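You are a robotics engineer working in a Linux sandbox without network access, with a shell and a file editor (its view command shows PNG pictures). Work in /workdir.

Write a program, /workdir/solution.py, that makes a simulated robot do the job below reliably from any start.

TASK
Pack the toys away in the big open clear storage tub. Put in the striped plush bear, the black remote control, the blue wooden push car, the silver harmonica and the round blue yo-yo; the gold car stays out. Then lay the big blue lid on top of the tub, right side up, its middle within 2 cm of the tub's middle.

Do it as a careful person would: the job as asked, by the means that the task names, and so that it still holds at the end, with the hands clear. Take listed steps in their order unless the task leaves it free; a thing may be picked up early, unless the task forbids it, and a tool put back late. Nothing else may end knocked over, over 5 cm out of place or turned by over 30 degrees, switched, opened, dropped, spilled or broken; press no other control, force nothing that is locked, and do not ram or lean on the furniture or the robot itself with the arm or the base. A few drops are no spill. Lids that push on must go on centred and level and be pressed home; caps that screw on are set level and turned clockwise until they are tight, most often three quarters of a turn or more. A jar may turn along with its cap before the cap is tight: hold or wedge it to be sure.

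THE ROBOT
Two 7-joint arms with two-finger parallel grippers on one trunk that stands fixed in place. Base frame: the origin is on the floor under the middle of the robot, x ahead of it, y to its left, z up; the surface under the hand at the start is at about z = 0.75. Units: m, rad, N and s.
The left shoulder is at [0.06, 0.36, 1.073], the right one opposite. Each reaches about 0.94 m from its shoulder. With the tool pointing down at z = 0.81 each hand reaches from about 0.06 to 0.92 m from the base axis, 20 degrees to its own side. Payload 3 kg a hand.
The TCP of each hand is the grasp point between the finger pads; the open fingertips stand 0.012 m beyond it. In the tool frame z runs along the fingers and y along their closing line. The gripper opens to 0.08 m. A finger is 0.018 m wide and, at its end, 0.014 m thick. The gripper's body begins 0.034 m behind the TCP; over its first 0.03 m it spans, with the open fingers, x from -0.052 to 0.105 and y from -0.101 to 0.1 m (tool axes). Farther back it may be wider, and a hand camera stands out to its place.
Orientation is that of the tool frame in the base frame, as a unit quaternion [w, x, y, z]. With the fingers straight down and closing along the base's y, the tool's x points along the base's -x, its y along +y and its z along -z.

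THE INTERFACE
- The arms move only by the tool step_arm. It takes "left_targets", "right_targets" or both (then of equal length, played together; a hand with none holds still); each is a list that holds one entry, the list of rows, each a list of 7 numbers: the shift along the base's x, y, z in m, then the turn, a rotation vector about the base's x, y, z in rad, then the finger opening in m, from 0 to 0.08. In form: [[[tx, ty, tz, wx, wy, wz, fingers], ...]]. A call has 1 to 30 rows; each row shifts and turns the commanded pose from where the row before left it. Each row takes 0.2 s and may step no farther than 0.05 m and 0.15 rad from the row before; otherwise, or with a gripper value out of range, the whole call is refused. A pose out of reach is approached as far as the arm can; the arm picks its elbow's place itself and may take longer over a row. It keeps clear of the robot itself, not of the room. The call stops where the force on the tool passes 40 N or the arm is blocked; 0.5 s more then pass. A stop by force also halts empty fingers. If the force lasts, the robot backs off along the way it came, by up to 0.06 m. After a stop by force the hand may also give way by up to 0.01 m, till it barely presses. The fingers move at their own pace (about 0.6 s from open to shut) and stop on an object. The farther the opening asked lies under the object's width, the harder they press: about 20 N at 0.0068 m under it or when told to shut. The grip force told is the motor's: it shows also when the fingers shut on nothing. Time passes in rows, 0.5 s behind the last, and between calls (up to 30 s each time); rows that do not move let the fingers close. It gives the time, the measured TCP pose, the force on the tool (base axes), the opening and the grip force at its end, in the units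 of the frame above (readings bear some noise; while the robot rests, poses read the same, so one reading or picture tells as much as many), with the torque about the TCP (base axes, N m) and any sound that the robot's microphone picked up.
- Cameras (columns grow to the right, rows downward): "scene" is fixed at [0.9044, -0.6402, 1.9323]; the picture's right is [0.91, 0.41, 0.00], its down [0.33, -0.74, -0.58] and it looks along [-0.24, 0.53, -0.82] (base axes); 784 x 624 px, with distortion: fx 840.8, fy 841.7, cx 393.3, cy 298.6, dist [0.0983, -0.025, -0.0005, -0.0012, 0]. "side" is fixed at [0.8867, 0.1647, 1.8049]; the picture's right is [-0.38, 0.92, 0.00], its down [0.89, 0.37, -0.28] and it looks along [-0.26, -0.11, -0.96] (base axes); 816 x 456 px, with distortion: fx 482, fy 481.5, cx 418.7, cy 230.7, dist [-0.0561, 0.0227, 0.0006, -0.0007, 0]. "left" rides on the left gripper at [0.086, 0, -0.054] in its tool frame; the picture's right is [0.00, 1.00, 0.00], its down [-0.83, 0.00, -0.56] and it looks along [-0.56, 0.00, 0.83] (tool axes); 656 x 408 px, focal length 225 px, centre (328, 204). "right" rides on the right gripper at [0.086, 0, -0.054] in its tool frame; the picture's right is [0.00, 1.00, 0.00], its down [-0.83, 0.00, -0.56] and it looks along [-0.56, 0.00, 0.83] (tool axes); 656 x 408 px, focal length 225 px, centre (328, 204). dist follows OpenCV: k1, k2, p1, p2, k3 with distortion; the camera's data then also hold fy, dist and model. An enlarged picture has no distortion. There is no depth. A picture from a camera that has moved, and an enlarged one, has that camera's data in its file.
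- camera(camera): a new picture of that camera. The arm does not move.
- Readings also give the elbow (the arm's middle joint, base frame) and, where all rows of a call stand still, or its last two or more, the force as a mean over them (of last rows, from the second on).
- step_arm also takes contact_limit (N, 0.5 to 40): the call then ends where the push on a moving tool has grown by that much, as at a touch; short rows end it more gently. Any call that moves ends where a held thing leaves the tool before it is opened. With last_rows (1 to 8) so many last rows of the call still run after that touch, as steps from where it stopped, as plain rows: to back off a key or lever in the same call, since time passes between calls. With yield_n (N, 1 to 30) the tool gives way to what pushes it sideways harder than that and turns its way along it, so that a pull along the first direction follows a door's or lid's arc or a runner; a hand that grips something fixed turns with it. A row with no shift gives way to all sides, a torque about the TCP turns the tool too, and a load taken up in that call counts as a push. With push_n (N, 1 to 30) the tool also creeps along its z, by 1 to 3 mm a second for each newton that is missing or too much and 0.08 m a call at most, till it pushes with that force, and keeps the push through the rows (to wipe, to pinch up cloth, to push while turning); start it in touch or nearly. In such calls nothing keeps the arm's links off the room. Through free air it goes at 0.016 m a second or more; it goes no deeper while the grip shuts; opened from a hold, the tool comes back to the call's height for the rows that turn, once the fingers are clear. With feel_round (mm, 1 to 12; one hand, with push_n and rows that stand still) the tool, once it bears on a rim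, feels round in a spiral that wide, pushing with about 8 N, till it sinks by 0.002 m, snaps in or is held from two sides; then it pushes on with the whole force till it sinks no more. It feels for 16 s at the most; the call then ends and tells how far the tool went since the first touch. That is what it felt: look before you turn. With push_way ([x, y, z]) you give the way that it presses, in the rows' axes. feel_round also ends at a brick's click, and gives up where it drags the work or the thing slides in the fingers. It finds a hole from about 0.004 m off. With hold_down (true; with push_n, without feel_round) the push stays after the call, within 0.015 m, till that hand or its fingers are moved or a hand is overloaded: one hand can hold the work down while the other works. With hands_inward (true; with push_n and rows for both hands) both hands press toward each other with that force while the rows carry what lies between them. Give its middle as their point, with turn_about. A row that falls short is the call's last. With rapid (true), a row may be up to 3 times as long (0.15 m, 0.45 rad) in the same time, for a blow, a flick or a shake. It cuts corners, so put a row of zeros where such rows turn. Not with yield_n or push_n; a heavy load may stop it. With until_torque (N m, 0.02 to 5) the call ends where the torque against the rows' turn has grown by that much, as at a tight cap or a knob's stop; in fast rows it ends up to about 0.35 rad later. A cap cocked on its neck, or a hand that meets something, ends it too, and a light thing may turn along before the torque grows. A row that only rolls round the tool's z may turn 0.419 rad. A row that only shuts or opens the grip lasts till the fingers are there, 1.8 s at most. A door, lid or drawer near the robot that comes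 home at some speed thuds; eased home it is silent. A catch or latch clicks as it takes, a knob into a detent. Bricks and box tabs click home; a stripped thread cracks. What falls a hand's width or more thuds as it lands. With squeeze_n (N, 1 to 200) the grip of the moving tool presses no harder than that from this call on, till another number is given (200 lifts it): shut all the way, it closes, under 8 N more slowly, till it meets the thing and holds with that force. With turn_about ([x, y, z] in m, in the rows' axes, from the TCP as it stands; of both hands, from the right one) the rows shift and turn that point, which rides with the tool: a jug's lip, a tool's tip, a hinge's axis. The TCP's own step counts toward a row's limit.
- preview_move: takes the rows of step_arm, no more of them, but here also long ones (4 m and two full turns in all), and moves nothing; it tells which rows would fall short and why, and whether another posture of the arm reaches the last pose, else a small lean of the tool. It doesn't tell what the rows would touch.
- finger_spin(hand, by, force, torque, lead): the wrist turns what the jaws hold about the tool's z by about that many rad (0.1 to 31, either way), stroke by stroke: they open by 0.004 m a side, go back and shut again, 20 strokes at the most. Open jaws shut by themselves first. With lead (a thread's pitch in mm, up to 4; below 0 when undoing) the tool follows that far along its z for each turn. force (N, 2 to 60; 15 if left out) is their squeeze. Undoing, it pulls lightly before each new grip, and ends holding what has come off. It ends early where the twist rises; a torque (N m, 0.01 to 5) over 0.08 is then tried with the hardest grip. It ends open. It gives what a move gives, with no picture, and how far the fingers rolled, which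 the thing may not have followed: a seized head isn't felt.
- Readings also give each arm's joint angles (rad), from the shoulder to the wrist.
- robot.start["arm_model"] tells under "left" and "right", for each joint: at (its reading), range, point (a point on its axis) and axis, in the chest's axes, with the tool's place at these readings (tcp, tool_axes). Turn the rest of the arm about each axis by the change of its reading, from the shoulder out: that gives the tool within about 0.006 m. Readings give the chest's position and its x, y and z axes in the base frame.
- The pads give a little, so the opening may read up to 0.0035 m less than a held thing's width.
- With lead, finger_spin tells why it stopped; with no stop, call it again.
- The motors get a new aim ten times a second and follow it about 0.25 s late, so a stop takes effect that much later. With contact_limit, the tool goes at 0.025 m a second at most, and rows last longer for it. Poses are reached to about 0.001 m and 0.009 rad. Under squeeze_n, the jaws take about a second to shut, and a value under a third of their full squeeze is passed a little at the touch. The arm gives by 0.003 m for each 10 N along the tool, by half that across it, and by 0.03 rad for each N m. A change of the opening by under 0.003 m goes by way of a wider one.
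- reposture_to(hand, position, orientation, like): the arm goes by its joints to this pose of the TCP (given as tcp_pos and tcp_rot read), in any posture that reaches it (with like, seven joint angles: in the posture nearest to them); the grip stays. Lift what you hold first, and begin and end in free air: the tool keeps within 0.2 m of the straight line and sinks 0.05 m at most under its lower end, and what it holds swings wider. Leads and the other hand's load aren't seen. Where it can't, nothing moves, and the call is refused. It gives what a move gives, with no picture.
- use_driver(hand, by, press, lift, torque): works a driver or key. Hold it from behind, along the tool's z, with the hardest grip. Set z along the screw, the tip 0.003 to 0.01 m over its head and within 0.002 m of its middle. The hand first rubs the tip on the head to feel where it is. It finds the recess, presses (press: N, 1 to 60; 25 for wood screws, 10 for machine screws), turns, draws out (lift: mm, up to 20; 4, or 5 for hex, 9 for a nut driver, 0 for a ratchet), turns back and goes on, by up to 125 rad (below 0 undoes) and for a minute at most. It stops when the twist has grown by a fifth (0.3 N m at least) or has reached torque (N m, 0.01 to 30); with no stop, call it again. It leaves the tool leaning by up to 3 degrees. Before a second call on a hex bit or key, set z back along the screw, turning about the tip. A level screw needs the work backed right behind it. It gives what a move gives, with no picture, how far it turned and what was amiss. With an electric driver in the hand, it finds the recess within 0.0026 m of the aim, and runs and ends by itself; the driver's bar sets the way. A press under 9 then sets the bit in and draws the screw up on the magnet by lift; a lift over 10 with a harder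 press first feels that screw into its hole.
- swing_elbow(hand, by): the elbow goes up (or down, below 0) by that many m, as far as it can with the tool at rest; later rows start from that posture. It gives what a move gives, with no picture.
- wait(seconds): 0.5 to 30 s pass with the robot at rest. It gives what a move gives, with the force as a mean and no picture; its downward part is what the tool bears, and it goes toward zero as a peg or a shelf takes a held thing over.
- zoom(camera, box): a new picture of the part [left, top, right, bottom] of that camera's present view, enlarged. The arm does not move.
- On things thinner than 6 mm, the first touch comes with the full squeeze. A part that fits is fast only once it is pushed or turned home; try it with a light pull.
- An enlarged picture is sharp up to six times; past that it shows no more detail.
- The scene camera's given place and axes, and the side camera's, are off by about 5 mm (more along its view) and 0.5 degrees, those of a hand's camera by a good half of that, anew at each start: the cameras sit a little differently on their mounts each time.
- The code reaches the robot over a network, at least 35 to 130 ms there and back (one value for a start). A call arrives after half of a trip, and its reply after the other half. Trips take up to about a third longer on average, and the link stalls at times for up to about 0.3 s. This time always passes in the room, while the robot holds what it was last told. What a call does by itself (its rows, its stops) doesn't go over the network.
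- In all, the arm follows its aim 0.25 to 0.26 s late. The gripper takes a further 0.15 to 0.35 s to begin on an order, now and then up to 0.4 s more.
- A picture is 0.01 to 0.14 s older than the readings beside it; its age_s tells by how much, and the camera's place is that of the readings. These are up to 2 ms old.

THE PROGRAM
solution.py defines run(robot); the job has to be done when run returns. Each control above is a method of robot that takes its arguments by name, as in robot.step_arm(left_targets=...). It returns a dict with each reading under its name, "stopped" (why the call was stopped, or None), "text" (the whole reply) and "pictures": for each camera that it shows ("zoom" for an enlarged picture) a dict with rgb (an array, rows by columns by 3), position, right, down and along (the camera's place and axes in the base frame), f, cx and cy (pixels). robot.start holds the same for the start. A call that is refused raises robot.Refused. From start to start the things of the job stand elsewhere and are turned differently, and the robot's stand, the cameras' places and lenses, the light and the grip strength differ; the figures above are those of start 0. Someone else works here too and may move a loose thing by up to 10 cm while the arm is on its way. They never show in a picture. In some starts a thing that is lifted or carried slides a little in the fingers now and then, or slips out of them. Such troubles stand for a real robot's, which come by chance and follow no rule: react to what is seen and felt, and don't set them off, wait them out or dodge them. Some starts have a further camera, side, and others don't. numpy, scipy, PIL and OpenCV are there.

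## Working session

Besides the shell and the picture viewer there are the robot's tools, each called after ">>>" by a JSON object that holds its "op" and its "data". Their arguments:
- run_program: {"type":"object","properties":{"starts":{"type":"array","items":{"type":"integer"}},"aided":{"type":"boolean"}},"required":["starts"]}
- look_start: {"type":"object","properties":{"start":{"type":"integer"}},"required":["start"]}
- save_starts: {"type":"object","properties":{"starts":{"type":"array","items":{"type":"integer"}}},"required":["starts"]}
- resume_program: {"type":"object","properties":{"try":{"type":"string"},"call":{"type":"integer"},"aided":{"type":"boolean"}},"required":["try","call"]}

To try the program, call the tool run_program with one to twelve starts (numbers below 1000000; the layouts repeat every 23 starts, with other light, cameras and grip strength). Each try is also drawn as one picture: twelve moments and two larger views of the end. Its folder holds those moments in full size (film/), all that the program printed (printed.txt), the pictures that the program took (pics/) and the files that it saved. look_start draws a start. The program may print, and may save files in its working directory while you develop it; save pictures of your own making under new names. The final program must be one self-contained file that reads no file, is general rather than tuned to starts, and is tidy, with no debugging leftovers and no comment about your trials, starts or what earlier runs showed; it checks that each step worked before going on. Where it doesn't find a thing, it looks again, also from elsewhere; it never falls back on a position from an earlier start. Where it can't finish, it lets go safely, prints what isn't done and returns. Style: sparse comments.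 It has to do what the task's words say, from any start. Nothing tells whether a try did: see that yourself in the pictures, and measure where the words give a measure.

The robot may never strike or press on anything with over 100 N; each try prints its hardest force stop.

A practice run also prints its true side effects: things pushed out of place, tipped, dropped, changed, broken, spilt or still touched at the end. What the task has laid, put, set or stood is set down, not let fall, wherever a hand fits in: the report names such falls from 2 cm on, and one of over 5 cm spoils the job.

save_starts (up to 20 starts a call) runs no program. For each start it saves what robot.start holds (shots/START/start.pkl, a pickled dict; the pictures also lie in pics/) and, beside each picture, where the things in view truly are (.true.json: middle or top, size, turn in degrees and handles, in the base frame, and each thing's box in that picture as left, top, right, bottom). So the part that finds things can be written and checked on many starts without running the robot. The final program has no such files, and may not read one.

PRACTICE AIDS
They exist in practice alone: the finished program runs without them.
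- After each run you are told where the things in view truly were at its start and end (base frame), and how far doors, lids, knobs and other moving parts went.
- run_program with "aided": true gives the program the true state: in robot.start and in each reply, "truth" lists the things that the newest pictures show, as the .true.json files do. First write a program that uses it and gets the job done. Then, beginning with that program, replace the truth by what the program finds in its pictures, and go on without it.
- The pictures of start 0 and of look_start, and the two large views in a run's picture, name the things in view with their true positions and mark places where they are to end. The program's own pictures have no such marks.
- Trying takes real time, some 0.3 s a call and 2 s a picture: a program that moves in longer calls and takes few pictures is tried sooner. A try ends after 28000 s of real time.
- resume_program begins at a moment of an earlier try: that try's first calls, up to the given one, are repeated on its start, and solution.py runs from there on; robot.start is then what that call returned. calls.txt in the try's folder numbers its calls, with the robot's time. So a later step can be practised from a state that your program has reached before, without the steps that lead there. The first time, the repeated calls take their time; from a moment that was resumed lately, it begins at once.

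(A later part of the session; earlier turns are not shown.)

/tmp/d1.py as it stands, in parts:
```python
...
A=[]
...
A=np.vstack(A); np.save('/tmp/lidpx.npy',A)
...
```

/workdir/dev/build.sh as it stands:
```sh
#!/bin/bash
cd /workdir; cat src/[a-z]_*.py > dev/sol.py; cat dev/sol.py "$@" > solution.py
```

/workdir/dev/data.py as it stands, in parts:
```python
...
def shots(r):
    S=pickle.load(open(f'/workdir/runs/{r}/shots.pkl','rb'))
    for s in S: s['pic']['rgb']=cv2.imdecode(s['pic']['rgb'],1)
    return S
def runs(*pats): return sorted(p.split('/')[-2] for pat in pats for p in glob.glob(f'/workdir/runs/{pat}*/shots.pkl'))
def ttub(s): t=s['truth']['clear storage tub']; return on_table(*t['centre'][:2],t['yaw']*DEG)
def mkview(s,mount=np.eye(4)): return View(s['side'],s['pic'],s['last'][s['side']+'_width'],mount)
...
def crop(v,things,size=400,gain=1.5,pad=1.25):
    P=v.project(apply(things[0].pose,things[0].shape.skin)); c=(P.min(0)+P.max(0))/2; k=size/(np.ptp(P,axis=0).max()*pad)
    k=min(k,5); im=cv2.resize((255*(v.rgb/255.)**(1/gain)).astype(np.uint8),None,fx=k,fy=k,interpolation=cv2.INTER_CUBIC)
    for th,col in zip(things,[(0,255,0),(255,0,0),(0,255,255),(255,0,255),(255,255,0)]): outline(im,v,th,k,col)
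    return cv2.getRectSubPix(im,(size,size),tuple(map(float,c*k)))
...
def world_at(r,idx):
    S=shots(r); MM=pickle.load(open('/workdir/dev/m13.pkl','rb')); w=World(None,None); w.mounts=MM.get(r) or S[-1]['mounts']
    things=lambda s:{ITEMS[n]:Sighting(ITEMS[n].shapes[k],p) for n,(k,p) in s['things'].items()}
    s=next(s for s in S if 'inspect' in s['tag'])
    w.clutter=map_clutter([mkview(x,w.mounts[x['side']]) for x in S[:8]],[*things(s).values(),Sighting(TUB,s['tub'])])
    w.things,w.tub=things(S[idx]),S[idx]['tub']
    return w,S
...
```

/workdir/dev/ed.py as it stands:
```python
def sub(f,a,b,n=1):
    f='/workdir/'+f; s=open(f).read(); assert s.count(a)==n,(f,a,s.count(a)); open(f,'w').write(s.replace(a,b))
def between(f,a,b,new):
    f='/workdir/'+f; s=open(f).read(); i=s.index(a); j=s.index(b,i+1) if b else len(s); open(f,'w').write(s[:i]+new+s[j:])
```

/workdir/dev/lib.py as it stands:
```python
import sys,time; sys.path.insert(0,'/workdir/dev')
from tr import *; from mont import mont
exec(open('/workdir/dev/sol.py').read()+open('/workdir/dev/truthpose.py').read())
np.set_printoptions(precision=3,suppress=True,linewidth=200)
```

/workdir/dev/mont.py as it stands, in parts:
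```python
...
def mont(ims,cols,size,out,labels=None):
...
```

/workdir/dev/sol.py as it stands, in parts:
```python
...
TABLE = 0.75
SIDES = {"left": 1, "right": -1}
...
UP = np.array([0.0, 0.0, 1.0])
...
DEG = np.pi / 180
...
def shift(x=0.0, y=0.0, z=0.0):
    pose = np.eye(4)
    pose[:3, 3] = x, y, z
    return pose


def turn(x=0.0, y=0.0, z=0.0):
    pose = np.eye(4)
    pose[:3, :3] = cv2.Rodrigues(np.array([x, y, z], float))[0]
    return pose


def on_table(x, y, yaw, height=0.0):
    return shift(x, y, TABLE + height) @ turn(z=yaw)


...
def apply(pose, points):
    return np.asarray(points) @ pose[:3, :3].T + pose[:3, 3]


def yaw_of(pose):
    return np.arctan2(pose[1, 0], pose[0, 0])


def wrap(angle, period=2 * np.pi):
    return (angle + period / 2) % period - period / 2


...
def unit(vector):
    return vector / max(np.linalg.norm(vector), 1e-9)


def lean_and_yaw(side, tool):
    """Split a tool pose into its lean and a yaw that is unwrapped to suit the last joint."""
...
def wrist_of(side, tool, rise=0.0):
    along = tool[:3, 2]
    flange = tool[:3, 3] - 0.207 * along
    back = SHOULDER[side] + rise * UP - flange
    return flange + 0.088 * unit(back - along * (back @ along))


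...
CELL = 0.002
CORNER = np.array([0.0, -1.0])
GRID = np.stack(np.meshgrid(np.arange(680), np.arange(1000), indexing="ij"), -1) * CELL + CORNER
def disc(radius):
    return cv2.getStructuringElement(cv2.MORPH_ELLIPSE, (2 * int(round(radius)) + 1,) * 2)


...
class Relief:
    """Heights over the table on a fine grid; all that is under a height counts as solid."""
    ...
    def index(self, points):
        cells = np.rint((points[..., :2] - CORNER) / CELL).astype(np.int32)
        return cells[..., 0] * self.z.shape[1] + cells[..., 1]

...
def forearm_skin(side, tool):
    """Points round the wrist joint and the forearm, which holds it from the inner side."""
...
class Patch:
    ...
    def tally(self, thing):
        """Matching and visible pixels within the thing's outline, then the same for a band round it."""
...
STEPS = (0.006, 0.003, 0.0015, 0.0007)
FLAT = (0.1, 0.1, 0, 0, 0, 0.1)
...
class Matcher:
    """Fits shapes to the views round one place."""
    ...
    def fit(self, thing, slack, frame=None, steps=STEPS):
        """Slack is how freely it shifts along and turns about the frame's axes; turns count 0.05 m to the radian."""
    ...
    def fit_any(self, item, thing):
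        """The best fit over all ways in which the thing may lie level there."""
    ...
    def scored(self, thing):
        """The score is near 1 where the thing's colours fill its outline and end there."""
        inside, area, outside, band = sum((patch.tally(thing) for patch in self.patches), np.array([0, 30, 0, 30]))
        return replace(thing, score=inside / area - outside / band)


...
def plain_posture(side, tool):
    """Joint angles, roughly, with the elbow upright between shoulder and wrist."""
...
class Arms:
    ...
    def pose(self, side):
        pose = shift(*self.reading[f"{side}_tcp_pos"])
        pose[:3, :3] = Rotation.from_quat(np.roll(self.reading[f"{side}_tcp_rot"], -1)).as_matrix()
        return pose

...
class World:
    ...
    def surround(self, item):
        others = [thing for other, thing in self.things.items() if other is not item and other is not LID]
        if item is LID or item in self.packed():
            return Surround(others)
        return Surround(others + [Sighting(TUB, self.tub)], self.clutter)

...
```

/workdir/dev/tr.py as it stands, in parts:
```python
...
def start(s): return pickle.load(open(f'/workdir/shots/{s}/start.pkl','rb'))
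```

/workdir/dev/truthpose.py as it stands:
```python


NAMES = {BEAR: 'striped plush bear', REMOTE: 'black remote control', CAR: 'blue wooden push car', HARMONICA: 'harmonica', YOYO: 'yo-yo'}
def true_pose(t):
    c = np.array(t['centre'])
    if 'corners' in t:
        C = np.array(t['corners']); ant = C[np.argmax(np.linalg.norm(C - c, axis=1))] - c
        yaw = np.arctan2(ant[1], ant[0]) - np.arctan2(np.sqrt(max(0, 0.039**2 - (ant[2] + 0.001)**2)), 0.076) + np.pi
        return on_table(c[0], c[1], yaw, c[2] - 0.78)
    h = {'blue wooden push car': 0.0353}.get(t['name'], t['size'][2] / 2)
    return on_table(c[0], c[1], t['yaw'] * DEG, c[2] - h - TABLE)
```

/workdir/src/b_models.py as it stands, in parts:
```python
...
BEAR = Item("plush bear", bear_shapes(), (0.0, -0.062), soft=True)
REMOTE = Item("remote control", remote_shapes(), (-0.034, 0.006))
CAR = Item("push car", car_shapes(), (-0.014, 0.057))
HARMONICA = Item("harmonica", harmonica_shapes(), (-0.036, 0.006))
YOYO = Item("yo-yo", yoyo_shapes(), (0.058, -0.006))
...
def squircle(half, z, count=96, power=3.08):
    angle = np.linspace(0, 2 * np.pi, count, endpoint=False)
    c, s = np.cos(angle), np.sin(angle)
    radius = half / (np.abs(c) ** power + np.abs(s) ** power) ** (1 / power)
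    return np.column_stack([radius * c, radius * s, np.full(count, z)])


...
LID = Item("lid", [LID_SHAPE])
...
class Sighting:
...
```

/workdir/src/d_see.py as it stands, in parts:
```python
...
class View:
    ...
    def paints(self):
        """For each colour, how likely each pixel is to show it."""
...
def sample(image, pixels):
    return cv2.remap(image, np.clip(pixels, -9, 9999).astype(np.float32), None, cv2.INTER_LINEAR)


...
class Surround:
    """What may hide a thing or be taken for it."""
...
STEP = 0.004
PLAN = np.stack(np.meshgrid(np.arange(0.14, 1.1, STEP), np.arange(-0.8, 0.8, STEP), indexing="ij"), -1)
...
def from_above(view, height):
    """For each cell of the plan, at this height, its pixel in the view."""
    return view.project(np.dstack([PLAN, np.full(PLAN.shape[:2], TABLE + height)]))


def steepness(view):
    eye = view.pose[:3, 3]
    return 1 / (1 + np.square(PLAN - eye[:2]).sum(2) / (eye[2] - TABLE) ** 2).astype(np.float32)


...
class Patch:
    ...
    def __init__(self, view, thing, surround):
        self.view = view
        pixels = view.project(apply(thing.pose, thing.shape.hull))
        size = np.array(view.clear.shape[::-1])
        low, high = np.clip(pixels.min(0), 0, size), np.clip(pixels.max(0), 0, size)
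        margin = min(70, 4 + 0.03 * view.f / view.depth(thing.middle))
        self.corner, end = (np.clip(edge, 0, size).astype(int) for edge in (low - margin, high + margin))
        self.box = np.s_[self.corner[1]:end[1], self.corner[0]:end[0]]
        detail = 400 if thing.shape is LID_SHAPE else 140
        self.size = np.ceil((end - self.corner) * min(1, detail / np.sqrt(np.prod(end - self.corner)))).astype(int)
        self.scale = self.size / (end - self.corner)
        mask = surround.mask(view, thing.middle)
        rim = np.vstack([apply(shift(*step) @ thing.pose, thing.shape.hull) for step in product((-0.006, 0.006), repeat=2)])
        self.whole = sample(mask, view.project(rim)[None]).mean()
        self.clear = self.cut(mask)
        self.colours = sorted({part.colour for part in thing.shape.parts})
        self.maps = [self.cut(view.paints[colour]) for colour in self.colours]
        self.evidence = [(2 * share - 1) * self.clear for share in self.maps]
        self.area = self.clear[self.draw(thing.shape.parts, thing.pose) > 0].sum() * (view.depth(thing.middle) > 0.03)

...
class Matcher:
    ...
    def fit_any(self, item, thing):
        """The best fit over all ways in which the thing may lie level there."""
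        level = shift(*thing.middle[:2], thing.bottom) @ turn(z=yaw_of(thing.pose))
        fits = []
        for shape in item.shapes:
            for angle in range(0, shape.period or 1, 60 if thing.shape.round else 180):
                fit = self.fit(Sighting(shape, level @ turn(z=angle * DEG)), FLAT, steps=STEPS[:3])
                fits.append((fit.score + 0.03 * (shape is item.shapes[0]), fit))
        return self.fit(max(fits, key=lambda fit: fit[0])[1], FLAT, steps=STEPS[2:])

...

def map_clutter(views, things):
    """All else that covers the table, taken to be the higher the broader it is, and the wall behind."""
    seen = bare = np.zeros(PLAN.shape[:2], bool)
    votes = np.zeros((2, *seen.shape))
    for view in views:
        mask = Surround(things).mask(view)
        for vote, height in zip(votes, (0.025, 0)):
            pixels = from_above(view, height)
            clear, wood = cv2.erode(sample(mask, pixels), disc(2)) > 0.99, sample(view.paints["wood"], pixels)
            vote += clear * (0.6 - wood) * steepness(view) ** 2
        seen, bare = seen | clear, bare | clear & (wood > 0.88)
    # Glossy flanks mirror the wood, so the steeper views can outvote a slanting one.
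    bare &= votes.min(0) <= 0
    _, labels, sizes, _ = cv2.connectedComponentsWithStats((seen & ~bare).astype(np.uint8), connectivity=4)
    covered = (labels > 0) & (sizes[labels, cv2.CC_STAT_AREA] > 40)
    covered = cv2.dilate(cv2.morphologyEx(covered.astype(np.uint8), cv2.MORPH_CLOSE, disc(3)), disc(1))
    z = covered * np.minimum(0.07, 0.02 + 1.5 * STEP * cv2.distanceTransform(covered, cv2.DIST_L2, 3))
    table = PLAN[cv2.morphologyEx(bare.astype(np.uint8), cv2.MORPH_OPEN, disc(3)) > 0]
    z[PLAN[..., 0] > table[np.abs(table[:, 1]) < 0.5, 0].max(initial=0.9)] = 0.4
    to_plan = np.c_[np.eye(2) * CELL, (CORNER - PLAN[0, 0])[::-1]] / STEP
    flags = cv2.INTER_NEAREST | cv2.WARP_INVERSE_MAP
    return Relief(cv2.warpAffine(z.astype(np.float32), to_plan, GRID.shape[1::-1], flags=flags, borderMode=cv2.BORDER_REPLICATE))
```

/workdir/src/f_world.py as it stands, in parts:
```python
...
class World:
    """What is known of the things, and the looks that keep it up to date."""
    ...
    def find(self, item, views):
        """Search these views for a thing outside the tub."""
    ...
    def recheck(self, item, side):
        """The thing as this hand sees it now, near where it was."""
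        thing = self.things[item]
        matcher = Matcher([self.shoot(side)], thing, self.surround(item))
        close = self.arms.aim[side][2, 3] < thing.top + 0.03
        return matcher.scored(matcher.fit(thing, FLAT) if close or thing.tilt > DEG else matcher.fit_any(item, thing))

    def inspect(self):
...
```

```bash
cd /workdir && cat >> dev/data.py <<'E'
AM=start(0)['arm_model']
def fk(side,q):
    M=AM[side]; T=shift(z=1.073); P=[];A=[]
    for at,p,a,x in zip(M['at'],M['point'],M['axis'],q):
        P.append(apply(T,p)); A.append(T[:3,:3]@a); T=T@shift(*p)@turn(*np.array(a)*(x-at))@shift(*-np.array(p))
    return np.array(P),np.array(A),apply(T,M['tcp'])
def toolof(L,side):
    tool=shift(*L[side+'_tcp_pos']); tool[:3,:3]=Rotation.from_quat(np.roll(L[side+'_tcp_rot'],-1)).as_matrix(); return tool
E
cat > /tmp/d3.py <<'E'
import sys; sys.path.insert(0,'/workdir/dev')
from data import *
rows=[]
for r in runs('011','012','013','016','018'):
    S=pickle.load(open(f'/workdir/runs/{r}/shots.pkl','rb'))
    for i,s in enumerate(S):
        L=s['last']; side=s['side']; t=toolof(L,side); lean,yaw,tw=lean_and_yaw(side,t)
        if t[2,3]<.83 and np.linalg.norm(lean)>15*DEG:
            q=L[side+'_joint angles']; P,A,tcp=fk(side,q); al=t[:3,2]; fl=t[:3,3]-.207*al
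            dn=unit(-UP+al*al[2]); ang=lambda w: SIDES[side]*np.arctan2(np.cross(dn,w-fl)@al,dn@(w-fl))/DEG
            rows.append((r,i,side,t,q)); print(r[:3],r[9:],i,side[0],'lean %.0f tw %.1f'%(np.linalg.norm(lean)/DEG,SIDES[side]*tw),'act %.0f pred %.0f (%.0f) d %.0f'%(ang(P[5]),ang(wrist_of(side,t,.2)),ang(wrist_of(side,t)),ang(P[5])-ang(wrist_of(side,t,.2))),'j3 %.2f j5 %.2f'%(q[2],q[4]))
pickle.dump(rows,open('/tmp/rows.pkl','wb'))
E
python /tmp/d3.py; cat dev/e9.py | head -50
```

```text
011 47 15 l lean 38 tw 0.2 act -64 pred -61 (-51) d -3 j3 -0.04 j5 0.72
011 47 19 r lean 31 tw -0.2 act -96 pred -81 (-72) d -15 j3 0.04 j5 0.80
011 47 21 r lean 31 tw -0.2 act -81 pred -78 (-70) d -3 j3 -0.04 j5 0.66
011 47 25 l lean 31 tw 0.3 act -45 pred -49 (-42) d 4 j3 0.27 j5 0.12
011 48 19 r lean 24 tw 2.5 act -99 pred -99 (-92) d -0 j3 0.31 j5 0.23
011 48 26 l lean 16 tw -2.2 act -172 pred -174 (-173) d 2 j3 0.08 j5 -0.03
011 49 19 r lean 24 tw -0.2 act -46 pred -73 (-68) d 27 j3 -1.54 j5 -1.41
011 49 22 r lean 24 tw -0.3 act -49 pred -75 (-69) d 27 j3 -1.53 j5 -1.41
011 49 25 r lean 31 tw -0.3 act -56 pred -83 (-75) d 27 j3 -1.69 j5 -1.17
011 49 38 l lean 38 tw -2.0 act 29 pred 38 (30) d -9 j3 -0.35 j5 0.06
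011 53 27 l lean 24 tw 0.5 act -21 pred -27 (-24) d 6 j3 0.24 j5 -0.11
011 53 34 l lean 24 tw -2.5 act -8 pred -13 (-11) d 5 j3 0.18 j5 -0.14
011 56 15 l lean 38 tw -2.1 act 44 pred 35 (28) d 10 j3 0.20 j5 -0.75
011 56 25 l lean 31 tw -1.2 act 95 pred 87 (79) d 8 j3 0.36 j5 -1.03
011 56 28 l lean 31 tw -1.2 act 93 pred 86 (78) d 7 j3 0.35 j5 -1.01
011 58 11 r lean 18 tw 2.1 act 59 pred 60 (56) d -0 j3 -0.09 j5 -0.20
011 58 26 l lean 24 tw 2.6 act -105 pred -93 (-87) d -12 j3 -0.66 j5 1.17
011 61 15 l lean 38 tw 0.5 act -38 pred -36 (-29) d -2 j3 0.09 j5 0.36
011 61 32 r lean 31 tw -2.2 act 19 pred 16 (13) d 3 j3 0.02 j5 -0.23
011 64 19 l lean 24 tw -1.6 act 52 pred 56 (50) d -4 j3 -0.26 j5 -0.08
011 64 23 l lean 24 tw -1.8 act 31 pred 40 (36) d -9 j3 -0.40 j5 0.22
011 64 28 l lean 16 tw -1.8 act 29 pred 38 (35) d -9 j3 -0.38 j5 0.28
011 64 32 l lean 16 tw -1.7 act 85 pred 45 (41) d 40 j3 -2.27 j5 -1.40
012 47 21 l lean 32 tw 0.1 act -33 pred -36 (-31) d 4 j3 0.22 j5 0.09
012 47 32 r lean 24 tw -0.2 act -79 pred -74 (-67) d -5 j3 0.20 j5 0.35
012 47 37 l lean 24 tw 0.7 act -8 pred -9 (-8) d 0 j3 0.00 j5 0.07
012 49 26 r lean 16 tw -0.3 act -65 pred -70 (-66) d 5 j3 0.33 j5 -0.07
012 49 37 l lean 38 tw 0.5 act -28 pred -35 (-27) d 7 j3 0.27 j5 0.03
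012 49 44 l lean 16 tw -2.5 act 1 pred -11 (-10) d 12 j3 0.63 j5 -0.70
012 53 34 l lean 24 tw 0.5 act -20 pred -26 (-23) d 6 j3 0.27 j5 -0.15
012 53 46 l lean 24 tw 0.8 act 12 pred 6 (6) d 6 j3 0.16 j5 -0.29
013 71 26 r lean 24 tw -0.6 act -98 pred -97 (-91) d -1 j3 0.27 j5 0.27
013 71 38 l lean 16 tw -2.1 act -158 pred -166 (-165) d 8 j3 0.35 j5 -0.23
013 73 16 r lean 18 tw -2.3 act 48 pred 37 (34) d 11 j3 0.24 j5 -0.56
013 73 32 l lean 24 tw -2.6 act -7 pred -17 (-15) d 10 j3 0.30 j5 -0.30
013 74 31 l lean 16 tw 0.2 act -36 pred -41 (-38) d 5 j3 0.27 j5 -0.12
013 75 37 l lean 38 tw 0.3 act -51 pred -56 (-46) d 4 j3 0.33 j5 0.22
013 77 50 l lean 24 tw 0.9 act 8 pred 6 (5) d 2 j3 0.03 j5 -0.10
013 78 32 l lean 31 tw 1.9 act 82 pred 88 (80) d -6 j3 -0.47 j5 -0.09
013 79 21 l lean 46 tw -1.8 act 75 pred 69 (56) d 6 j3 0.05 j5 -0.98
013 79 32 l lean 31 tw 1.9 act 84 pred 86 (79) d -2 j3 -0.28 j5 -0.32
013 80 26 l lean 16 tw -2.0 act 28 pred 21 (20) d 7 j3 0.26 j5 -0.44
013 84 21 l lean 38 tw 0.5 act -31 pred -37 (-29) d 6 j3 0.28 j5 0.05
013 84 43 r lean 31 tw -2.3 act 14 pred 7 (6) d 7 j3 0.16 j5 -0.34
013 84 50 l lean 39 tw -2.4 act 32 pred 21 (16) d 11 j3 0.24 j5 -0.68
013 84 60 l lean 46 tw -2.3 act 25 pred 11 (7) d 14 j3 0.18 j5 -0.58
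013 85 36 l lean 38 tw -2.5 act -24 pred -42 (-33) d 18 j3 0.65 j5 -0.47
013 87 34 l lean 24 tw 1.3 act 37 pred 40 (36) d -3 j3 -0.23 j5 -0.03
013 87 40 l lean 24 tw 1.3 act 38 pred 39 (35) d -2 j3 -0.15 j5 -0.13
013 87 51 l lean 24 tw 1.3 act 46 pred 44 (39) d 2 j3 -0.04 j5 -0.30
013 87 63 l lean 16 tw 1.3 act -166 pred -156 (-155) d -10 j3 -0.25 j5 0.37
013 88 38 l lean 38 tw -2.2 act 34 pred 20 (15) d 14 j3 0.29 j5 -0.75
016 22 41 r lean 47 tw -2.1 act 66 pred 66 (51) d 0 j3 -0.14 j5 -0.72
016 45 42 r lean 47 tw -2.5 act 35 pred 18 (11) d 18 j3 0.23 j5 -0.81
016 45 48 r lean 16 tw -1.1 act 95 pred 84 (80) d 11 j3 0.09 j5 -0.50
016 62 42 l lean 34 tw -2.2 act 27 pred 20 (16) d 8 j3 0.35 j5 -0.68
016 80 30 l lean 16 tw -2.0 act 26 pred 21 (19) d 5 j3 0.25 j5 -0.42
016 84 33 l lean 38 tw 0.5 act -32 pred -37 (-30) d 5 j3 0.27 j5 0.08
016 84 55 r lean 30 tw -2.3 act 15 pred 7 (6) d 8 j3 0.23 j5 -0.43
016 85 35 l lean 34 tw -2.2 act 20 pred 12 (10) d 8 j3 0.32 j5 -0.58
016 87 31 l lean 16 tw 1.6 act 51 pred 55 (52) d -4 j3 -0.24 j5 0.02
016 87 44 l lean 24 tw 1.3 act 41 pred 42 (38) d -2 j3 -0.18 j5 -0.12
018 105 31 l lean 24 tw 1.3 act 39 pred 42 (37) d -3 j3 -0.22 j5 -0.07
018 105 36 r lean 16 tw -2.5 act 2 pred -8 (-7) d 10 j3 0.39 j5 -0.46
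018 106 35 l lean 24 tw 2.4 act -111 pred -104 (-98) d -7 j3 -0.12 j5 0.61
018 107 25 l lean 38 tw 0.4 act -32 pred -39 (-31) d 6 j3 0.31 j5 0.04
018 107 36 l lean 30 tw 1.7 act -144 pred -137 (-131) d -7 j3 -0.09 j5 0.48
018 107 41 r lean 30 tw -2.5 act -8 pred -18 (-15) d 11 j3 0.37 j5 -0.36
018 109 85 r lean 30 tw -1.9 act 48 pred 40 (34) d 8 j3 0.18 j5 -0.67
018 109 92 l lean 30 tw -2.3 act 16 pred 4 (3) d 12 j3 0.31 j5 -0.52
018 109 103 l lean 24 tw 1.1 act 24 pred 27 (23) d -2 j3 -0.14 j5 -0.04
018 112 40 l lean 30 tw -2.1 act 39 pred 21 (18) d 18 j3 0.30 j5 -0.78
018 113 30 l lean 24 tw -1.9 act -145 pred -158 (-156) d 13 j3 0.60 j5 -0.38
018 113 36 r lean 46 tw -1.8 act 72 pred 68 (54) d 3 j3 0.09 j5 -1.00
018 116 34 l lean 34 tw 0.4 act -34 pred -35 (-29) d 1 j3 0.12 j5 0.24
018 116 45 r lean 24 tw -0.2 act -69 pred -73 (-67) d 5 j3 0.41 j5 0.05
018 116 51 l lean 30 tw 1.1 act 29 pred 29 (25) d 0 j3 -0.10 j5 -0.18
018 99 38 l lean 24 tw 0.5 act -20 pred -25 (-22) d 5 j3 0.22 j5 -0.09
018 99 50 l lean 24 tw 0.7 act -1 pred -5 (-4) d 4 j3 0.13 j5 -0.14


def _run(robot):
    job = Job(robot); w, arms = job.world, job.arms
    w.survey(); shape = YOYO.shapes[0]
    for x, z, sq in ((.012, .030, 10), (.012, .025, 10), (.016, .030, 10), (.016, .025, 10), (.016, .025, 4), (.020, .030, 10), (.020, .025, 10), (.020, .025, 4), (.024, .025, 4), (.024, .025, 10), (.028, .025, 4)):
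        c = np.array(TRUTH['yo-yo']['centre'])
        if TRUTH['yo-yo']['tilt'] % 180 > 5: break
        th = w.things[YOYO] = Sighting(shape, on_table(*c[:2], 0))
        shape.grips = [Grip(x, z, .055, firm=False)]
        opts = [g for g in grasps(YOYO, th, w.obstacles(YOYO), []) if abs(np.arccos(-g.tool[2, 2]) / DEG - 38) < .2 and g.tool[:2, 2] @ (c - g.tool[:3, 3])[:2] > 0 and reachable(g.side, g.tool, .004)]
        if not opts or opts[0].cost > 9: log('none', x, z); continue
        g = opts[0]; side = g.side
        try:
            arms.reach(side, shift(z=.08) @ g.tool); left = arms.feel(side, g.tool, 3.5); w.shoot(side)
            c = np.array(TRUTH['yo-yo']['centre']); d = unit(g.tool[:3, 2] * (1, 1, 0)); p = arms.pose(side)[:3, 3]
            arms.set_fingers(side, 0.0, sq); w1 = arms.width(side); w.shoot(side); c1 = np.array(TRUTH['yo-yo']['centre']); t1 = TRUTH['yo-yo']['tilt']
            arms.follow({side: [shift(*-.012 * d) @ g.tool]}, .006); w2 = arms.width(side)
            arms.holds(side); arms.holds(side); arms.holds(side); w.shoot(side); c2 = np.array(TRUTH['yo-yo']['centre'])
            log('RES', x, z, sq, side, 'cost', g.cost, 'true short', (c - p) @ d, 'z', p[2] - TABLE, 'w %.4f %.4f %.4f' % (w1, w2, arms.width(side)), 'moved', (c1 - c) @ d, (c2 - c) @ d, 'tilt', t1, TRUTH['yo-yo']['tilt'])
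        except Halt: pass
        job.grasp = g; job.let_go(.08); w.shoot(side)
```

```bash
cd /workdir && cat > /tmp/d4.py <<'E'
import sys; sys.path.insert(0,'/workdir/dev')
from data import *
rows=pickle.load(open('/tmp/rows.pkl','rb'))
RINGS=np.vstack([squircle(radius, z, 24, 2) for z, radius in zip(np.linspace(-0.055, 0.125, 10), [0.04] + [0.05] * 8 + [0.035])]+[squircle(0.047, d, 24, 2)[:, ::-1] + (0, 0, 0.08 - 0.35 * d) for d in np.arange(0.02, 0.24, 0.015)])
def true_fa(side,q):
    P,A,_=fk(side,q); inward=-SIDES[side]*A[5]*np.sign(AM[side]['axis'][5][1]); back=unit(A[4]*np.sign(A[4]@(P[3]-P[4])))
    f=shift(*P[5]); f[:3,:3]=np.column_stack([back,np.cross(inward,back),inward]); return apply(f,RINGS)
if __name__=='__main__':
  X=[];Y=[]
  for r,i,side,t,q in rows:
    if r<'012' or np.linalg.norm(lean_and_yaw(side,t)[0])<28*DEG: continue
    a,p=true_fa(side,q),forearm_skin(side,t)
    print(r[9:],i,'tw %.1f'%(SIDES[side]*lean_and_yaw(side,t)[2]),'low act %.0f pred %.0f'%(1000*(a[:,2].min()-TABLE),1000*(p[:,2].min()-TABLE)),'rear act %.0f pred %.0f'%(1000*(a[-96:,2].min()-TABLE),1000*(p[-96:,2].min()-TABLE)),end=' | ')
E
python /tmp/d4.py; cat > solution.py <<'E'
def run(robot):
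    r = robot.start
    print(r['text'][:420])
    robot.camera(camera='scene')
E
```

```text
47 21 tw 0.1 low act 131 pred 132 rear act 245 pred 232 | 49 37 tw 0.5 low act 86 pred 89 rear act 207 pred 200 | 75 37 tw 0.3 low act 96 pred 98 rear act 225 pred 213 | 78 32 tw 1.9 low act 94 pred 98 rear act 226 pred 223 | 79 21 tw -1.8 low act 73 pred 68 rear act 224 pred 208 | 79 32 tw 1.9 low act 94 pred 96 rear act 237 pred 221 | 84 21 tw 0.5 low act 115 pred 117 rear act 237 pred 223 | 84 43 tw -2.3 low act 101 pred 107 rear act 228 pred 207 | 84 50 tw -2.4 low act 63 pred 68 rear act 197 pred 185 | 84 60 tw -2.3 low act 41 pred 50 rear act 180 pred 167 | 85 36 tw -2.5 low act 86 pred 93 rear act 193 pred 205 | 88 38 tw -2.2 low act 66 pred 72 rear act 204 pred 188 | 22 41 tw -2.1 low act 37 pred 37 rear act 191 pred 183 | 45 42 tw -2.5 low act 32 pred 40 rear act 180 pred 164 | 62 42 tw -2.2 low act 83 pred 86 rear act 195 pred 197 | 84 33 tw 0.5 low act 113 pred 115 rear act 235 pred 222 | 84 55 tw -2.3 low act 102 pred 109 rear act 225 pred 208 | 85 35 tw -2.2 low act 86 pred 91 rear act 195 pred 196 | 107 25 tw 0.4 low act 116 pred 119 rear act 238 pred 225 | 107 36 tw 1.7 low act 175 pred 170 rear act 314 pred 266 | 107 41 tw -2.5 low act 113 pred 112 rear act 221 pred 212 | 109 85 tw -1.9 low act 81 pred 82 rear act 222 pred 202 | 109 92 tw -2.3 low act 92 pred 99 rear act 213 pred 199 | 112 40 tw -2.1 low act 95 pred 101 rear act 247 pred 211 | 113 36 tw -1.8 low act 42 pred 40 rear act 193 pred 185 | 116 34 tw 0.4 low act 125 pred 125 rear act 244 pred 227 | 116 51 tw 1.1 low act 96 pred 96 rear act 231 pred 209 | 
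```

>>> {"op": "resume_program", "data": {"try": "018_start109", "call": 237, "aided": true}}

```text
start 109: the program ran to its end; ended at 483 s after 1 calls; force stops 0; side effects: toy tub was pushed out of place; harmonica is still touched; toy tub is still touched; picture: runs/019_start109/film.png
truly, at the start (base frame, m): striped plush bear middle [0.604, -0.209, 0.78]; clear storage tub middle [0.49, 0.078, 0.804], turned -90.0 degrees; blue wooden push car middle [0.719, 0.204, 0.785], turned -30.0 degrees; black remote control middle [0.759, -0.182, 0.765], turned -62.0 degrees; yo-yo middle [0.88, 0.12, 0.768], turned -3.0 degrees; harmonica middle [0.881, -0.022, 0.76], turned 166.0 degrees; blue tub lid middle [0.37, -0.242, 0.757], turned -90.0 degrees; battery middle [0.56, 0.285, 0.761], turned 3.0 degrees; battery middle [0.56, 0.32, 0.761], turned 0.0 degrees; rear push car wheels middle [0.686, 0.223, 0.766], turned to 0.0 degrees (shut 0.0, open 360.0); white battery tray middle [0.56, 0.32, 0.757], turned -90.0 degrees; battery middle [0.56, 0.355, 0.761], turned -3.0 degrees; front push car wheels middle [0.752, 0.185, 0.766], turned to 0.0 degrees (shut 0.0, open 360.0); kitchen scale tare button middle [0.729, 0.32, 0.769], slid to -0.0 (shut 0.0, open 0.002); left car door middle [0.72, -0.449, 0.779], turned to 0.0 degrees (shut 0.0, open 60.0)
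truly, at the end (base frame, m): striped plush bear middle [0.359, 0.154, 0.785]; clear storage tub middle [0.381, 0.09, 0.804], turned -70.0 degrees; blue wooden push car middle [0.397, 0.038, 0.789], turned -160.0 degrees; black remote control middle [0.352, 0.073, 0.769], turned 17.0 degrees; yo-yo middle [0.88, 0.12, 0.768], turned -3.0 degrees; harmonica middle [0.761, 0.033, 0.774], turned 161.0 degrees; blue tub lid middle [0.37, -0.242, 0.757], turned -90.0 degrees; kitchen scale tare button middle [0.729, 0.32, 0.769], slid to -0.0 (shut 0.0, open 0.002); battery middle [0.56, 0.285, 0.761], turned 3.0 degrees; rear push car wheels middle [0.433, 0.051, 0.77], turned to -9.0 degrees (shut 0.0, open 360.0); battery middle [0.56, 0.32, 0.761], turned 0.0 degrees; white battery tray middle [0.56, 0.32, 0.757], turned -90.0 degrees; kitchen scale middle [0.815, 0.375, 0.759], turned -90.0 degrees; battery middle [0.56, 0.355, 0.761], turned -3.0 degrees; clear pencil case middle [0.867, -0.285, 0.76], turned -90.0 degrees; rear axle middle [0.663, -0.484, 0.765], turned to -0.0 degrees (shut 0.0, open 360.0)
truly, parts that move: rear push car wheels turns from 0 (shut) to 360 (open) degrees: 0 at the start, -9 to 3.3 on the way, -9 at the end; front push car wheels turns from 0 (shut) to 360 (open) degrees: 0 at the start, 0 to 32.2 on the way, 32 at the end; kitchen scale tare button slides from 0 (shut) to 2 (open) mm: -0 at the start, -0 to -0 on the way, -0 at the end; left car door turns from 0 (shut) to 60 (open) degrees: 0 at the start, 0 to 0 on the way, 0 at the end; rear axle turns from 0 (shut) to 360 (open) degrees: -0 at the start, -0 to -0 on the way, -0 at the end; surface spray bottle trigger turns from 0 (shut) to 20 (open) degrees: -0 at the start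, -0 to -0 on the way, -0 at the end; right car door turns from 0 (shut) to 60 (open) degrees: 0 at the start, 0 to 0 on the way, 0 at the end; left front wheel turns from 0 (shut) to 360 (open) degrees: 0 at the start, 0 to 0 on the way, 0 at the end
clock: 482.7
left_tcp_pos: [0.7306, 0.0437, 0.7814]
left_tcp_rot: [0.041, 0.952, -0.162, 0.257]
left_contact_force: [-0.6, 0.4, -0.8]
left_moment: [-0.04, 0.01, -0.01]
left_width: 0.0276
left_gripper_force: 11.9
left_joint angles: [0.365, 0.897, 0.014, 1.676, -0.651, 0.052, -2.466]
left_elbow: [0.3385, 0.252, 1.2044]
right_tcp_pos: [0.5188, -0.5975, 1.0781]
right_tcp_rot: [0.003, 0.0, 1.0, -0.001]
right_contact_force
```

```bash
cd /workdir && dev/build.sh dev/truthpose.py dev/aid2.py; cat > /tmp/d5.py <<'E'
import sys; sys.path.insert(0,'/tmp')
from d4 import *
L=dict(left_tcp_pos=[0.7306, 0.0437, 0.7814],left_tcp_rot=[0.041, 0.952, -0.162, 0.257]); q=[0.365, 0.897, 0.014, 1.676, -0.651, 0.052, -2.466]; side='left'
t=toolof(L,side); P,A,tcp=fk(side,q); al=t[:3,2]; fl=t[:3,3]-.207*al
dn=unit(-UP+al*al[2]); ang=lambda w: SIDES[side]*np.arctan2(np.cross(dn,w-fl)@al,dn@(w-fl))/DEG
print(ang(P[5]),ang(wrist_of(side,t,.2)), true_fa(side,q)[:,2].min(), forearm_skin(side,t)[:,2].min(), plain_posture(side,t))
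E
python /tmp/d5.py
```

```text
39.48858193539332 12.20454266288437 0.8459198955109432 0.8563248280782348 [ 0.451  0.892  0.     1.723  0.     0.005 -3.038]
```

```bash
cd /workdir; cat > /tmp/d6.py <<'E'
import sys; sys.path.insert(0,'/workdir/dev')
from data import *
S=shots('018_start109'); M=S[-1]['mounts']; V=[mkview(s,M[s['side']]) for s in S[:8]]
k,p=S[13]['things']['harmonica']; f=Sighting(HARMONICA.shapes[k],p); t=Sighting(HARMONICA.shapes[0],true_pose(S[8]['truth']['harmonica']))
ims=[]
for th in (f,t):
    m=Matcher(V,th); print(m.scored(th).score,m.scored(m.fit(th,FLAT)).score,m.whole,[(V.index(q.view),round(q.area),round(q.whole,2),q.tally(th).round()) for q in m.patches])
    for q in m.patches[:3]: ims.append(crop(q.view,[th],300,pad=2.5))
mont(ims,6,(200,200),'v/a.png')
E
python /tmp/d6.py
```

```text
0.569960704233317 0.5752447605563633 0.70902425 [(1, 2066, np.float32(0.71), array([1928., 2066.,  257.,  704.]))]
0.633560564578297 0.6187505424096893 1.0 [(7, 1176, np.float32(1.0), array([ 991., 1176.,  119.,  512.])), (6, 1102, np.float32(1.0), array([ 951., 1102.,  117.,  454.])), (5, 1049, np.float32(1.0), array([ 912., 1049.,   86.,  488.]))]
```

View /workdir/v/a.png

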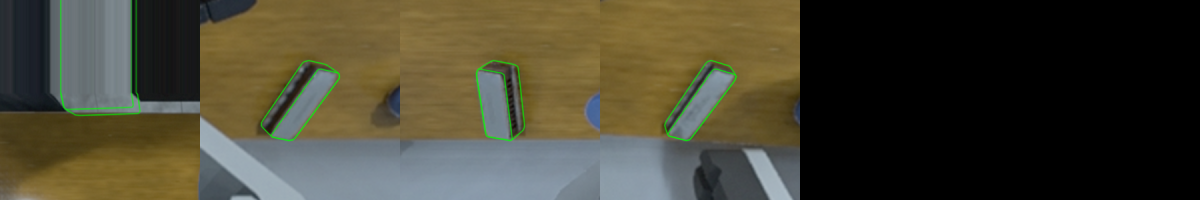

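```bash
cd /workdir && cat > /tmp/d7.py <<'E'
import sys; sys.path.insert(0,'/workdir/dev')
from data import *
ims=[]
for r,i,toy in (('018_start105',19,REMOTE),('018_start116',25,REMOTE)):
    w,S=world_at(r,i); s=S[i]; v=mkview(s,w.mounts[s['side']]); th=w.things[toy]; m=Matcher([v],th,w.surround(toy)); a=m.fit_any(toy,th); b=m.fit(th,FLAT)
    print(a.score,b.score,m.scored(a).score,m.scored(b).score,toy.shapes.index(a.shape),toy.shapes.index(b.shape),s['truth'][NAMES[toy]])
    ims+=[crop(v,[a,b],300,pad=1.4),crop(v,[replace(b,pose=shift(1e-3)@b.pose)],300,pad=1.4)]
mont(ims,4,(300,300),'v/a.png')
E
python /tmp/d7.py; sed -n 14,30p runs/018_start116/log.txt | sed 's/  */ /g' | grep -v repost | cut -c1-150
```

```text
0.15455833425096566 0.15659171606139863 0.49229807329180714 0.5002611040569969 0 0 {'name': 'black remote control', 'centre': [0.773, -0.143, 0.765], 'size': [0.118, 0.03, 0.031], 'yaw': -43.0, 'tilt': 0, 'foot_top_z': [0.75, 0.781]}
0.7969985673819362 0.7588203358677009 0.852885598832794 0.823266741293055 0 0 {'name': 'black remote control', 'centre': [0.788, -0.175, 0.765], 'size': [0.118, 0.03, 0.031], 'yaw': -101.0, 'tilt': 178, 'foot_top_z': [0.748, 0.782]}
[52/21] width 0.025
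[52/21] stow fall 0.010 cost 0.014
[53/21] STOP stopped in row 18 (right hand): the held thing left the tool; the commanded pose is now the measured one
[53/21] HALT stopped in row 18 (right hand): the held thing left the tool; the commanded pose is now the measured
[61/23] find cont e[2 2 0] y178 t0/178 s0.73
[70/25] inspect tub e[1 0] y-0 bear e[0 2 0] y0 t5/None s0.58
[70/25] TAKE remote control right cost 1.000 grip (0.024 0.000 0.000) lean [ 0. -0.]
[75/26] recheck cont e[0 0 0] y-1 t0/178 s0.85 drift 0.121
[75/26] HALT the remote control lies otherwise
[84/28] inspect tub e[1 0] y-0 bear e[0 2 0] y0 t4/None s0.57
[84/28] TAKE remote control right cost 0.000 grip (0.024 0.000 0.000) lean [ 0. -0.]
[87/29] recheck cont e[1 1 0] y0 t0/178 s0.80 drift 0.002
```

View /workdir/v/a.png

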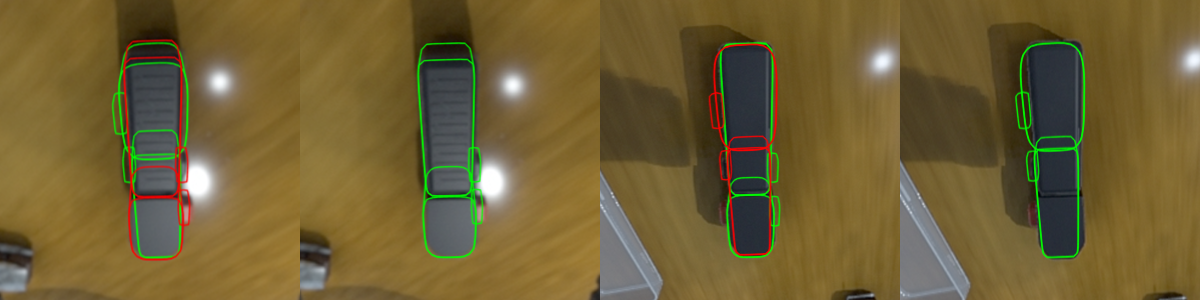

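```bash
cd /workdir && cat > /tmp/d8.py <<'E'
import sys; sys.path.insert(0,'/workdir/dev')
from data import *
MM=pickle.load(open('dev/m13.pkl','rb'))
C=[]
for r in runs('012','013','016','018'):
    S=shots(r); M=MM.get(r) or S[-1]['mounts']; mk=lambda s:mkview(s,M[s['side']])
    sets=[('S',list(range(8)))]
    for i,s in enumerate(S):
        t=s['truth'].get(NAMES[REMOTE])
        if not t or t['centre'][2]>.767: continue
        p=np.array(s['last'][s['side']+'_tcp_pos'])
        if 'take' in s['tag'] and np.linalg.norm(p[:2]-t['centre'][:2])<.06 and p[2]>.82: sets.append(('H',[i]))
        if s['tag'].endswith('refresh/look_over') and 'remote control' in s.get('lost',()) and S[i+1]['tag']==s['tag']: sets.append(('F',[i,i+1]))
    for k,idx in sets:
        t=S[idx[-1]]['truth'][NAMES[REMOTE]]; th=Sighting(REMOTE.shapes[0],on_table(*t['centre'][:2],t['yaw']*DEG))
        m=Matcher([mk(S[i]) for i in idx],th)
        if not m.patches: continue
        res=[]
        for wgt in (1,3):
            for q in m.patches:
                j=q.colours.index('orange'); q.evidence[j]=(wgt*(2*q.maps[j]-.8) if wgt>1 else 2*q.maps[j]-1)*q.clear
            res.append([[m.fit(Sighting(sh,th.pose@turn(z=a)),FLAT,steps=STEPS[:3]).score for a in (0,np.pi)] for sh in REMOTE.shapes])
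        C.append((r,k,t['tilt'],np.array(res)))
pickle.dump(C,open('/tmp/C.pkl','wb'))
for k in 'SHF':
    for w in (0,1):
        D=[(c[3][w][:,0].max()-c[3][w][:,1].max()) for c in C if c[1]==k]; U=[c[3][w][0,0]-c[3][w][1:,0].max() for c in C if c[1]==k and c[2]<10]
        print(k,w,len(D),'flip margin',np.sort(D)[:5],np.median(D).round(3),'shape margin',np.sort(U)[:4])
for c in C:
    if c[2]>10: print(c[:3],(c[3][0]-c[3][0].max()).ravel().round(2),(c[3][1]-c[3][1].max()).ravel().round(2))
E
python /tmp/d8.py
```

```text
S 0 32 flip margin [0.013 0.014 0.019 0.019 0.028] 0.049 shape margin [0.013 0.018 0.018 0.02 ]
S 1 32 flip margin [0.015 0.016 0.022 0.027 0.033] 0.106 shape margin [0.026 0.037 0.047 0.051]
H 0 48 flip margin [0.014 0.014 0.015 0.018 0.019] 0.046 shape margin [-0.019 -0.     0.003  0.007]
H 1 48 flip margin [0.011 0.018 0.024 0.026 0.028] 0.063 shape margin [-0.024  0.     0.004  0.01 ]
F 0 13 flip margin [0.02  0.036 0.037 0.043 0.046] 0.05 shape margin [0.019 0.02  0.024 0.025]
F 1 13 flip margin [0.021 0.074 0.078 0.08  0.084] 0.091 shape margin [0.056 0.061 0.064 0.066]
('018_start116', 'F', 178) [-0.02 -0.02  0.   -0.04 -0.04 -0.06 -0.1  -0.12] [-0.03 -0.02  0.   -0.05 -0.05 -0.06 -0.11 -0.13]
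('018_start116', 'H', 178) [-0.03 -0.07  0.   -0.08 -0.05 -0.1  -0.11 -0.23] [-0.04 -0.08  0.   -0.1  -0.06 -0.11 -0.13 -0.26]
('018_start116', 'H', 178) [-0.02 -0.04  0.   -0.04 -0.02 -0.04 -0.08 -0.16] [-0.04 -0.06  0.   -0.06 -0.03 -0.06 -0.11 -0.19]
```

```bash
cd /workdir && python - <<'E'
import sys; sys.path.insert(0,'/workdir/dev')
from ed import *
D='src/d_see.py'
sub(D,'''        self.evidence = [(2 * share - 1) * self.clear for share in self.maps]
''','''        # The small orange key tells the remote's ends apart, so it counts more.
        self.evidence = [(6 * share - 2.4 if colour == "orange" else 2 * share - 1) * self.clear
                         for colour, share in zip(self.colours, self.maps)]
''')
sub(D,'''fit.score + 0.03 * (shape is item.shapes[0]), fit''','''fit.score + 0.03 * np.isclose(shape.height, item.shapes[0].height), fit''')
between(D,'def map_clutter',None,'''def map_clutter(views, things=None):
    """The wall and what lies before the table; given the known things, also all else that covers it."""
    seen = bare = np.zeros(PLAN.shape[:2], bool)
    votes = np.zeros((2, *seen.shape))
    for view in views:
        mask = Surround(things or ()).mask(view)
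        for vote, height in zip(votes, (0.025, 0)):
            pixels = from_above(view, height)
            clear, wood = cv2.erode(sample(mask, pixels), disc(2)) > 0.99, sample(view.paints["wood"], pixels)
            vote += clear * (0.6 - wood) * steepness(view) ** 2
        seen, bare = seen | clear, bare | clear & (wood > 0.88)
    # Glossy flanks mirror the wood, so the steeper views can outvote a slanting one.
    bare &= votes.min(0) <= 0
    z = np.zeros(seen.shape)
    if things:
        _, labels, sizes, _ = cv2.connectedComponentsWithStats((seen & ~bare).astype(np.uint8), connectivity=4)
        covered = (labels > 0) & (sizes[labels, cv2.CC_STAT_AREA] > 40)
        covered = cv2.dilate(cv2.morphologyEx(covered.astype(np.uint8), cv2.MORPH_CLOSE, disc(3)), disc(1))
        # The broader a thing is, the higher it is taken to be.
        z = covered * np.minimum(0.07, 0.02 + 1.5 * STEP * cv2.distanceTransform(covered, cv2.DIST_L2, 3))
    table = PLAN[(cv2.morphologyEx(bare.astype(np.uint8), cv2.MORPH_OPEN, disc(3)) > 0) & (np.abs(PLAN[..., 1]) < 0.5), 0]
    z[PLAN[..., 0] < table.min(initial=0.3)] = 0.002
    z[PLAN[..., 0] > table.max(initial=0.9)] = 0.4
    to_plan = np.c_[np.eye(2) * CELL, (CORNER - PLAN[0, 0])[::-1]] / STEP
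    flags = cv2.INTER_NEAREST | cv2.WARP_INVERSE_MAP
    return Relief(cv2.warpAffine(z.astype(np.float32), to_plan, GRID.shape[1::-1], flags=flags, borderMode=cv2.BORDER_REPLICATE))
''')
W='src/f_world.py'
sub(W,'''        close = self.arms.aim[side][2, 3] < thing.top + 0.03
        return matcher.scored(matcher.fit(thing, FLAT) if close or thing.tilt > DEG else matcher.fit_any(item, thing))
''','''        best = matcher.fit(thing, FLAT)
        if self.arms.aim[side][2, 3] > thing.top + 0.03 and thing.tilt < DEG:
            other = matcher.fit_any(item, thing)
            best = other if other.score > best.score + 0.015 else best
        return matcher.scored(best)
''')
E
dev/build.sh dev/truthpose.py dev/aid2.py
cat > /tmp/d9.py <<'E'
import sys; sys.path.insert(0,'/workdir/dev')
from data import *
from multiprocessing import Pool
cv2.setNumThreads(1)
MM=pickle.load(open('dev/m13.pkl','rb'))
def one(r):
    S=shots(r); M=MM.get(r) or S[-1]['mounts']; V=[mkview(s,M[s['side']]) for s in S[:8]]; out=[]
    for edge in (0,1):
        w=World(None,None); w.tub=ttub(S[7]); w.clutter=map_clutter(V) if edge else None; o=[]
        for item in (LID, BEAR, CAR, YOYO, REMOTE, HARMONICA):
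            t=S[7]['truth'][NAMES.get(item,'blue tub lid')]
            if w.find(item,V):
                th=w.things[item]; e=np.linalg.norm(th.pose[:2,3]-t['centre'][:2])*1000; dy=abs(wrap(yaw_of(th.pose)-yaw_of(true_pose(t)),th.shape.period*DEG or 1e-6))/DEG
                o.append('%.0f'%(100*th.score)+('!e%.0f/%.0f/s%d'%(e,dy,item.shapes.index(th.shape)) if e>5 or dy>8 or th.shape is not item.shapes[0] else ''))
            else: o.append('MISS')
        out.append(' '.join(o))
    return r[:3]+'_'+r[9:]+': '+' | '.join(out)
with Pool(2) as p:
    for l in p.imap(one,runs(*sys.argv[1:])): print(l)
E
time python /tmp/d9.py 012 013 016 018
```

```text
012_0: 96 74 82 87 71 78 | 96 74 82 87 71 78
012_47: 91 75 79 84 66 85 | 91 75 77 83 66 85
012_49: 91 73 76 82 67 76 | 91 73 76 82 67 76
012_53: 91 74 77 77 67 58 | 91 74 77 77 67 63
013_71: 91 74 81 88 75 87 | 91 74 81 88 75 87
013_73: 91 75 77 85 65 72 | 91 75 77 85 65 72
013_74: 92 73 78 87 82 76 | 92 73 78 87 82 76
013_75: 90 75 80 85 72 84 | 90 75 80 85 72 84
013_77: 94 75 77 82 70 88 | 94 75 77 82 70 88
013_78: 89 73 80 86 78 77 | 89 73 80 86 78 77
013_79: 92 74 76 85 66 77 | 92 74 73 85 66 77
013_80: 91 76 83 84 72 72 | 91 76 83 84 72 72
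013_84: 94 71 70 84 65 80 | 94 71 71 84 65 80
013_85: 91 73 80 84 72 78 | 91 73 80 85 72 78
013_87: 89 74 80 87 77 67 | 89 74 77 87 77 75
013_88: 89 73 85 86 71 82 | 89 73 85 86 71 83
016_12: 97 77 79 82 65 84 | 97 77 79 82 65 84
016_22: 92 78 83 84 77 77 | 92 78 83 79 77 78
016_45: 93 78 79 86 76 79 | 93 78 79 81 76 79
016_62: 89 74 78 81 72 75 | 89 74 78 82 72 75
016_80: 92 76 83 84 71 74 | 92 76 83 84 71 74
016_84: 94 71 71 84 66 79 | 94 71 71 84 66 79
016_85: 91 74 80 85 72 78 | 91 74 80 85 72 78
016_87: 89 74 80 87 77 65 | 89 74 76 87 77 73
018_105: 93 75 75 85 64 76 | 93 75 75 85 64 76
018_106: 88 79 78 83 69 76 | 88 79 78 83 69 76
018_107: 94 71 70 84 65 81 | 94 72 70 84 65 84
018_109: 90 76 78 84 69 55!e828/74/s0 | 90 76 78 84 69 72
018_112: 91 76 77 83 68 85 | 91 76 78 83 68 85
018_113: 91 74 78 83 73 78 | 91 74 78 83 73 78
018_116: 91 75 79 84 68 84 | 91 75 77 84 68 84
018_99: 94 74 79 83 70 MISS | 94 74 79 83 70 66
real	4m53.859s
user	9m33.760s
sys	0m3.156s
```

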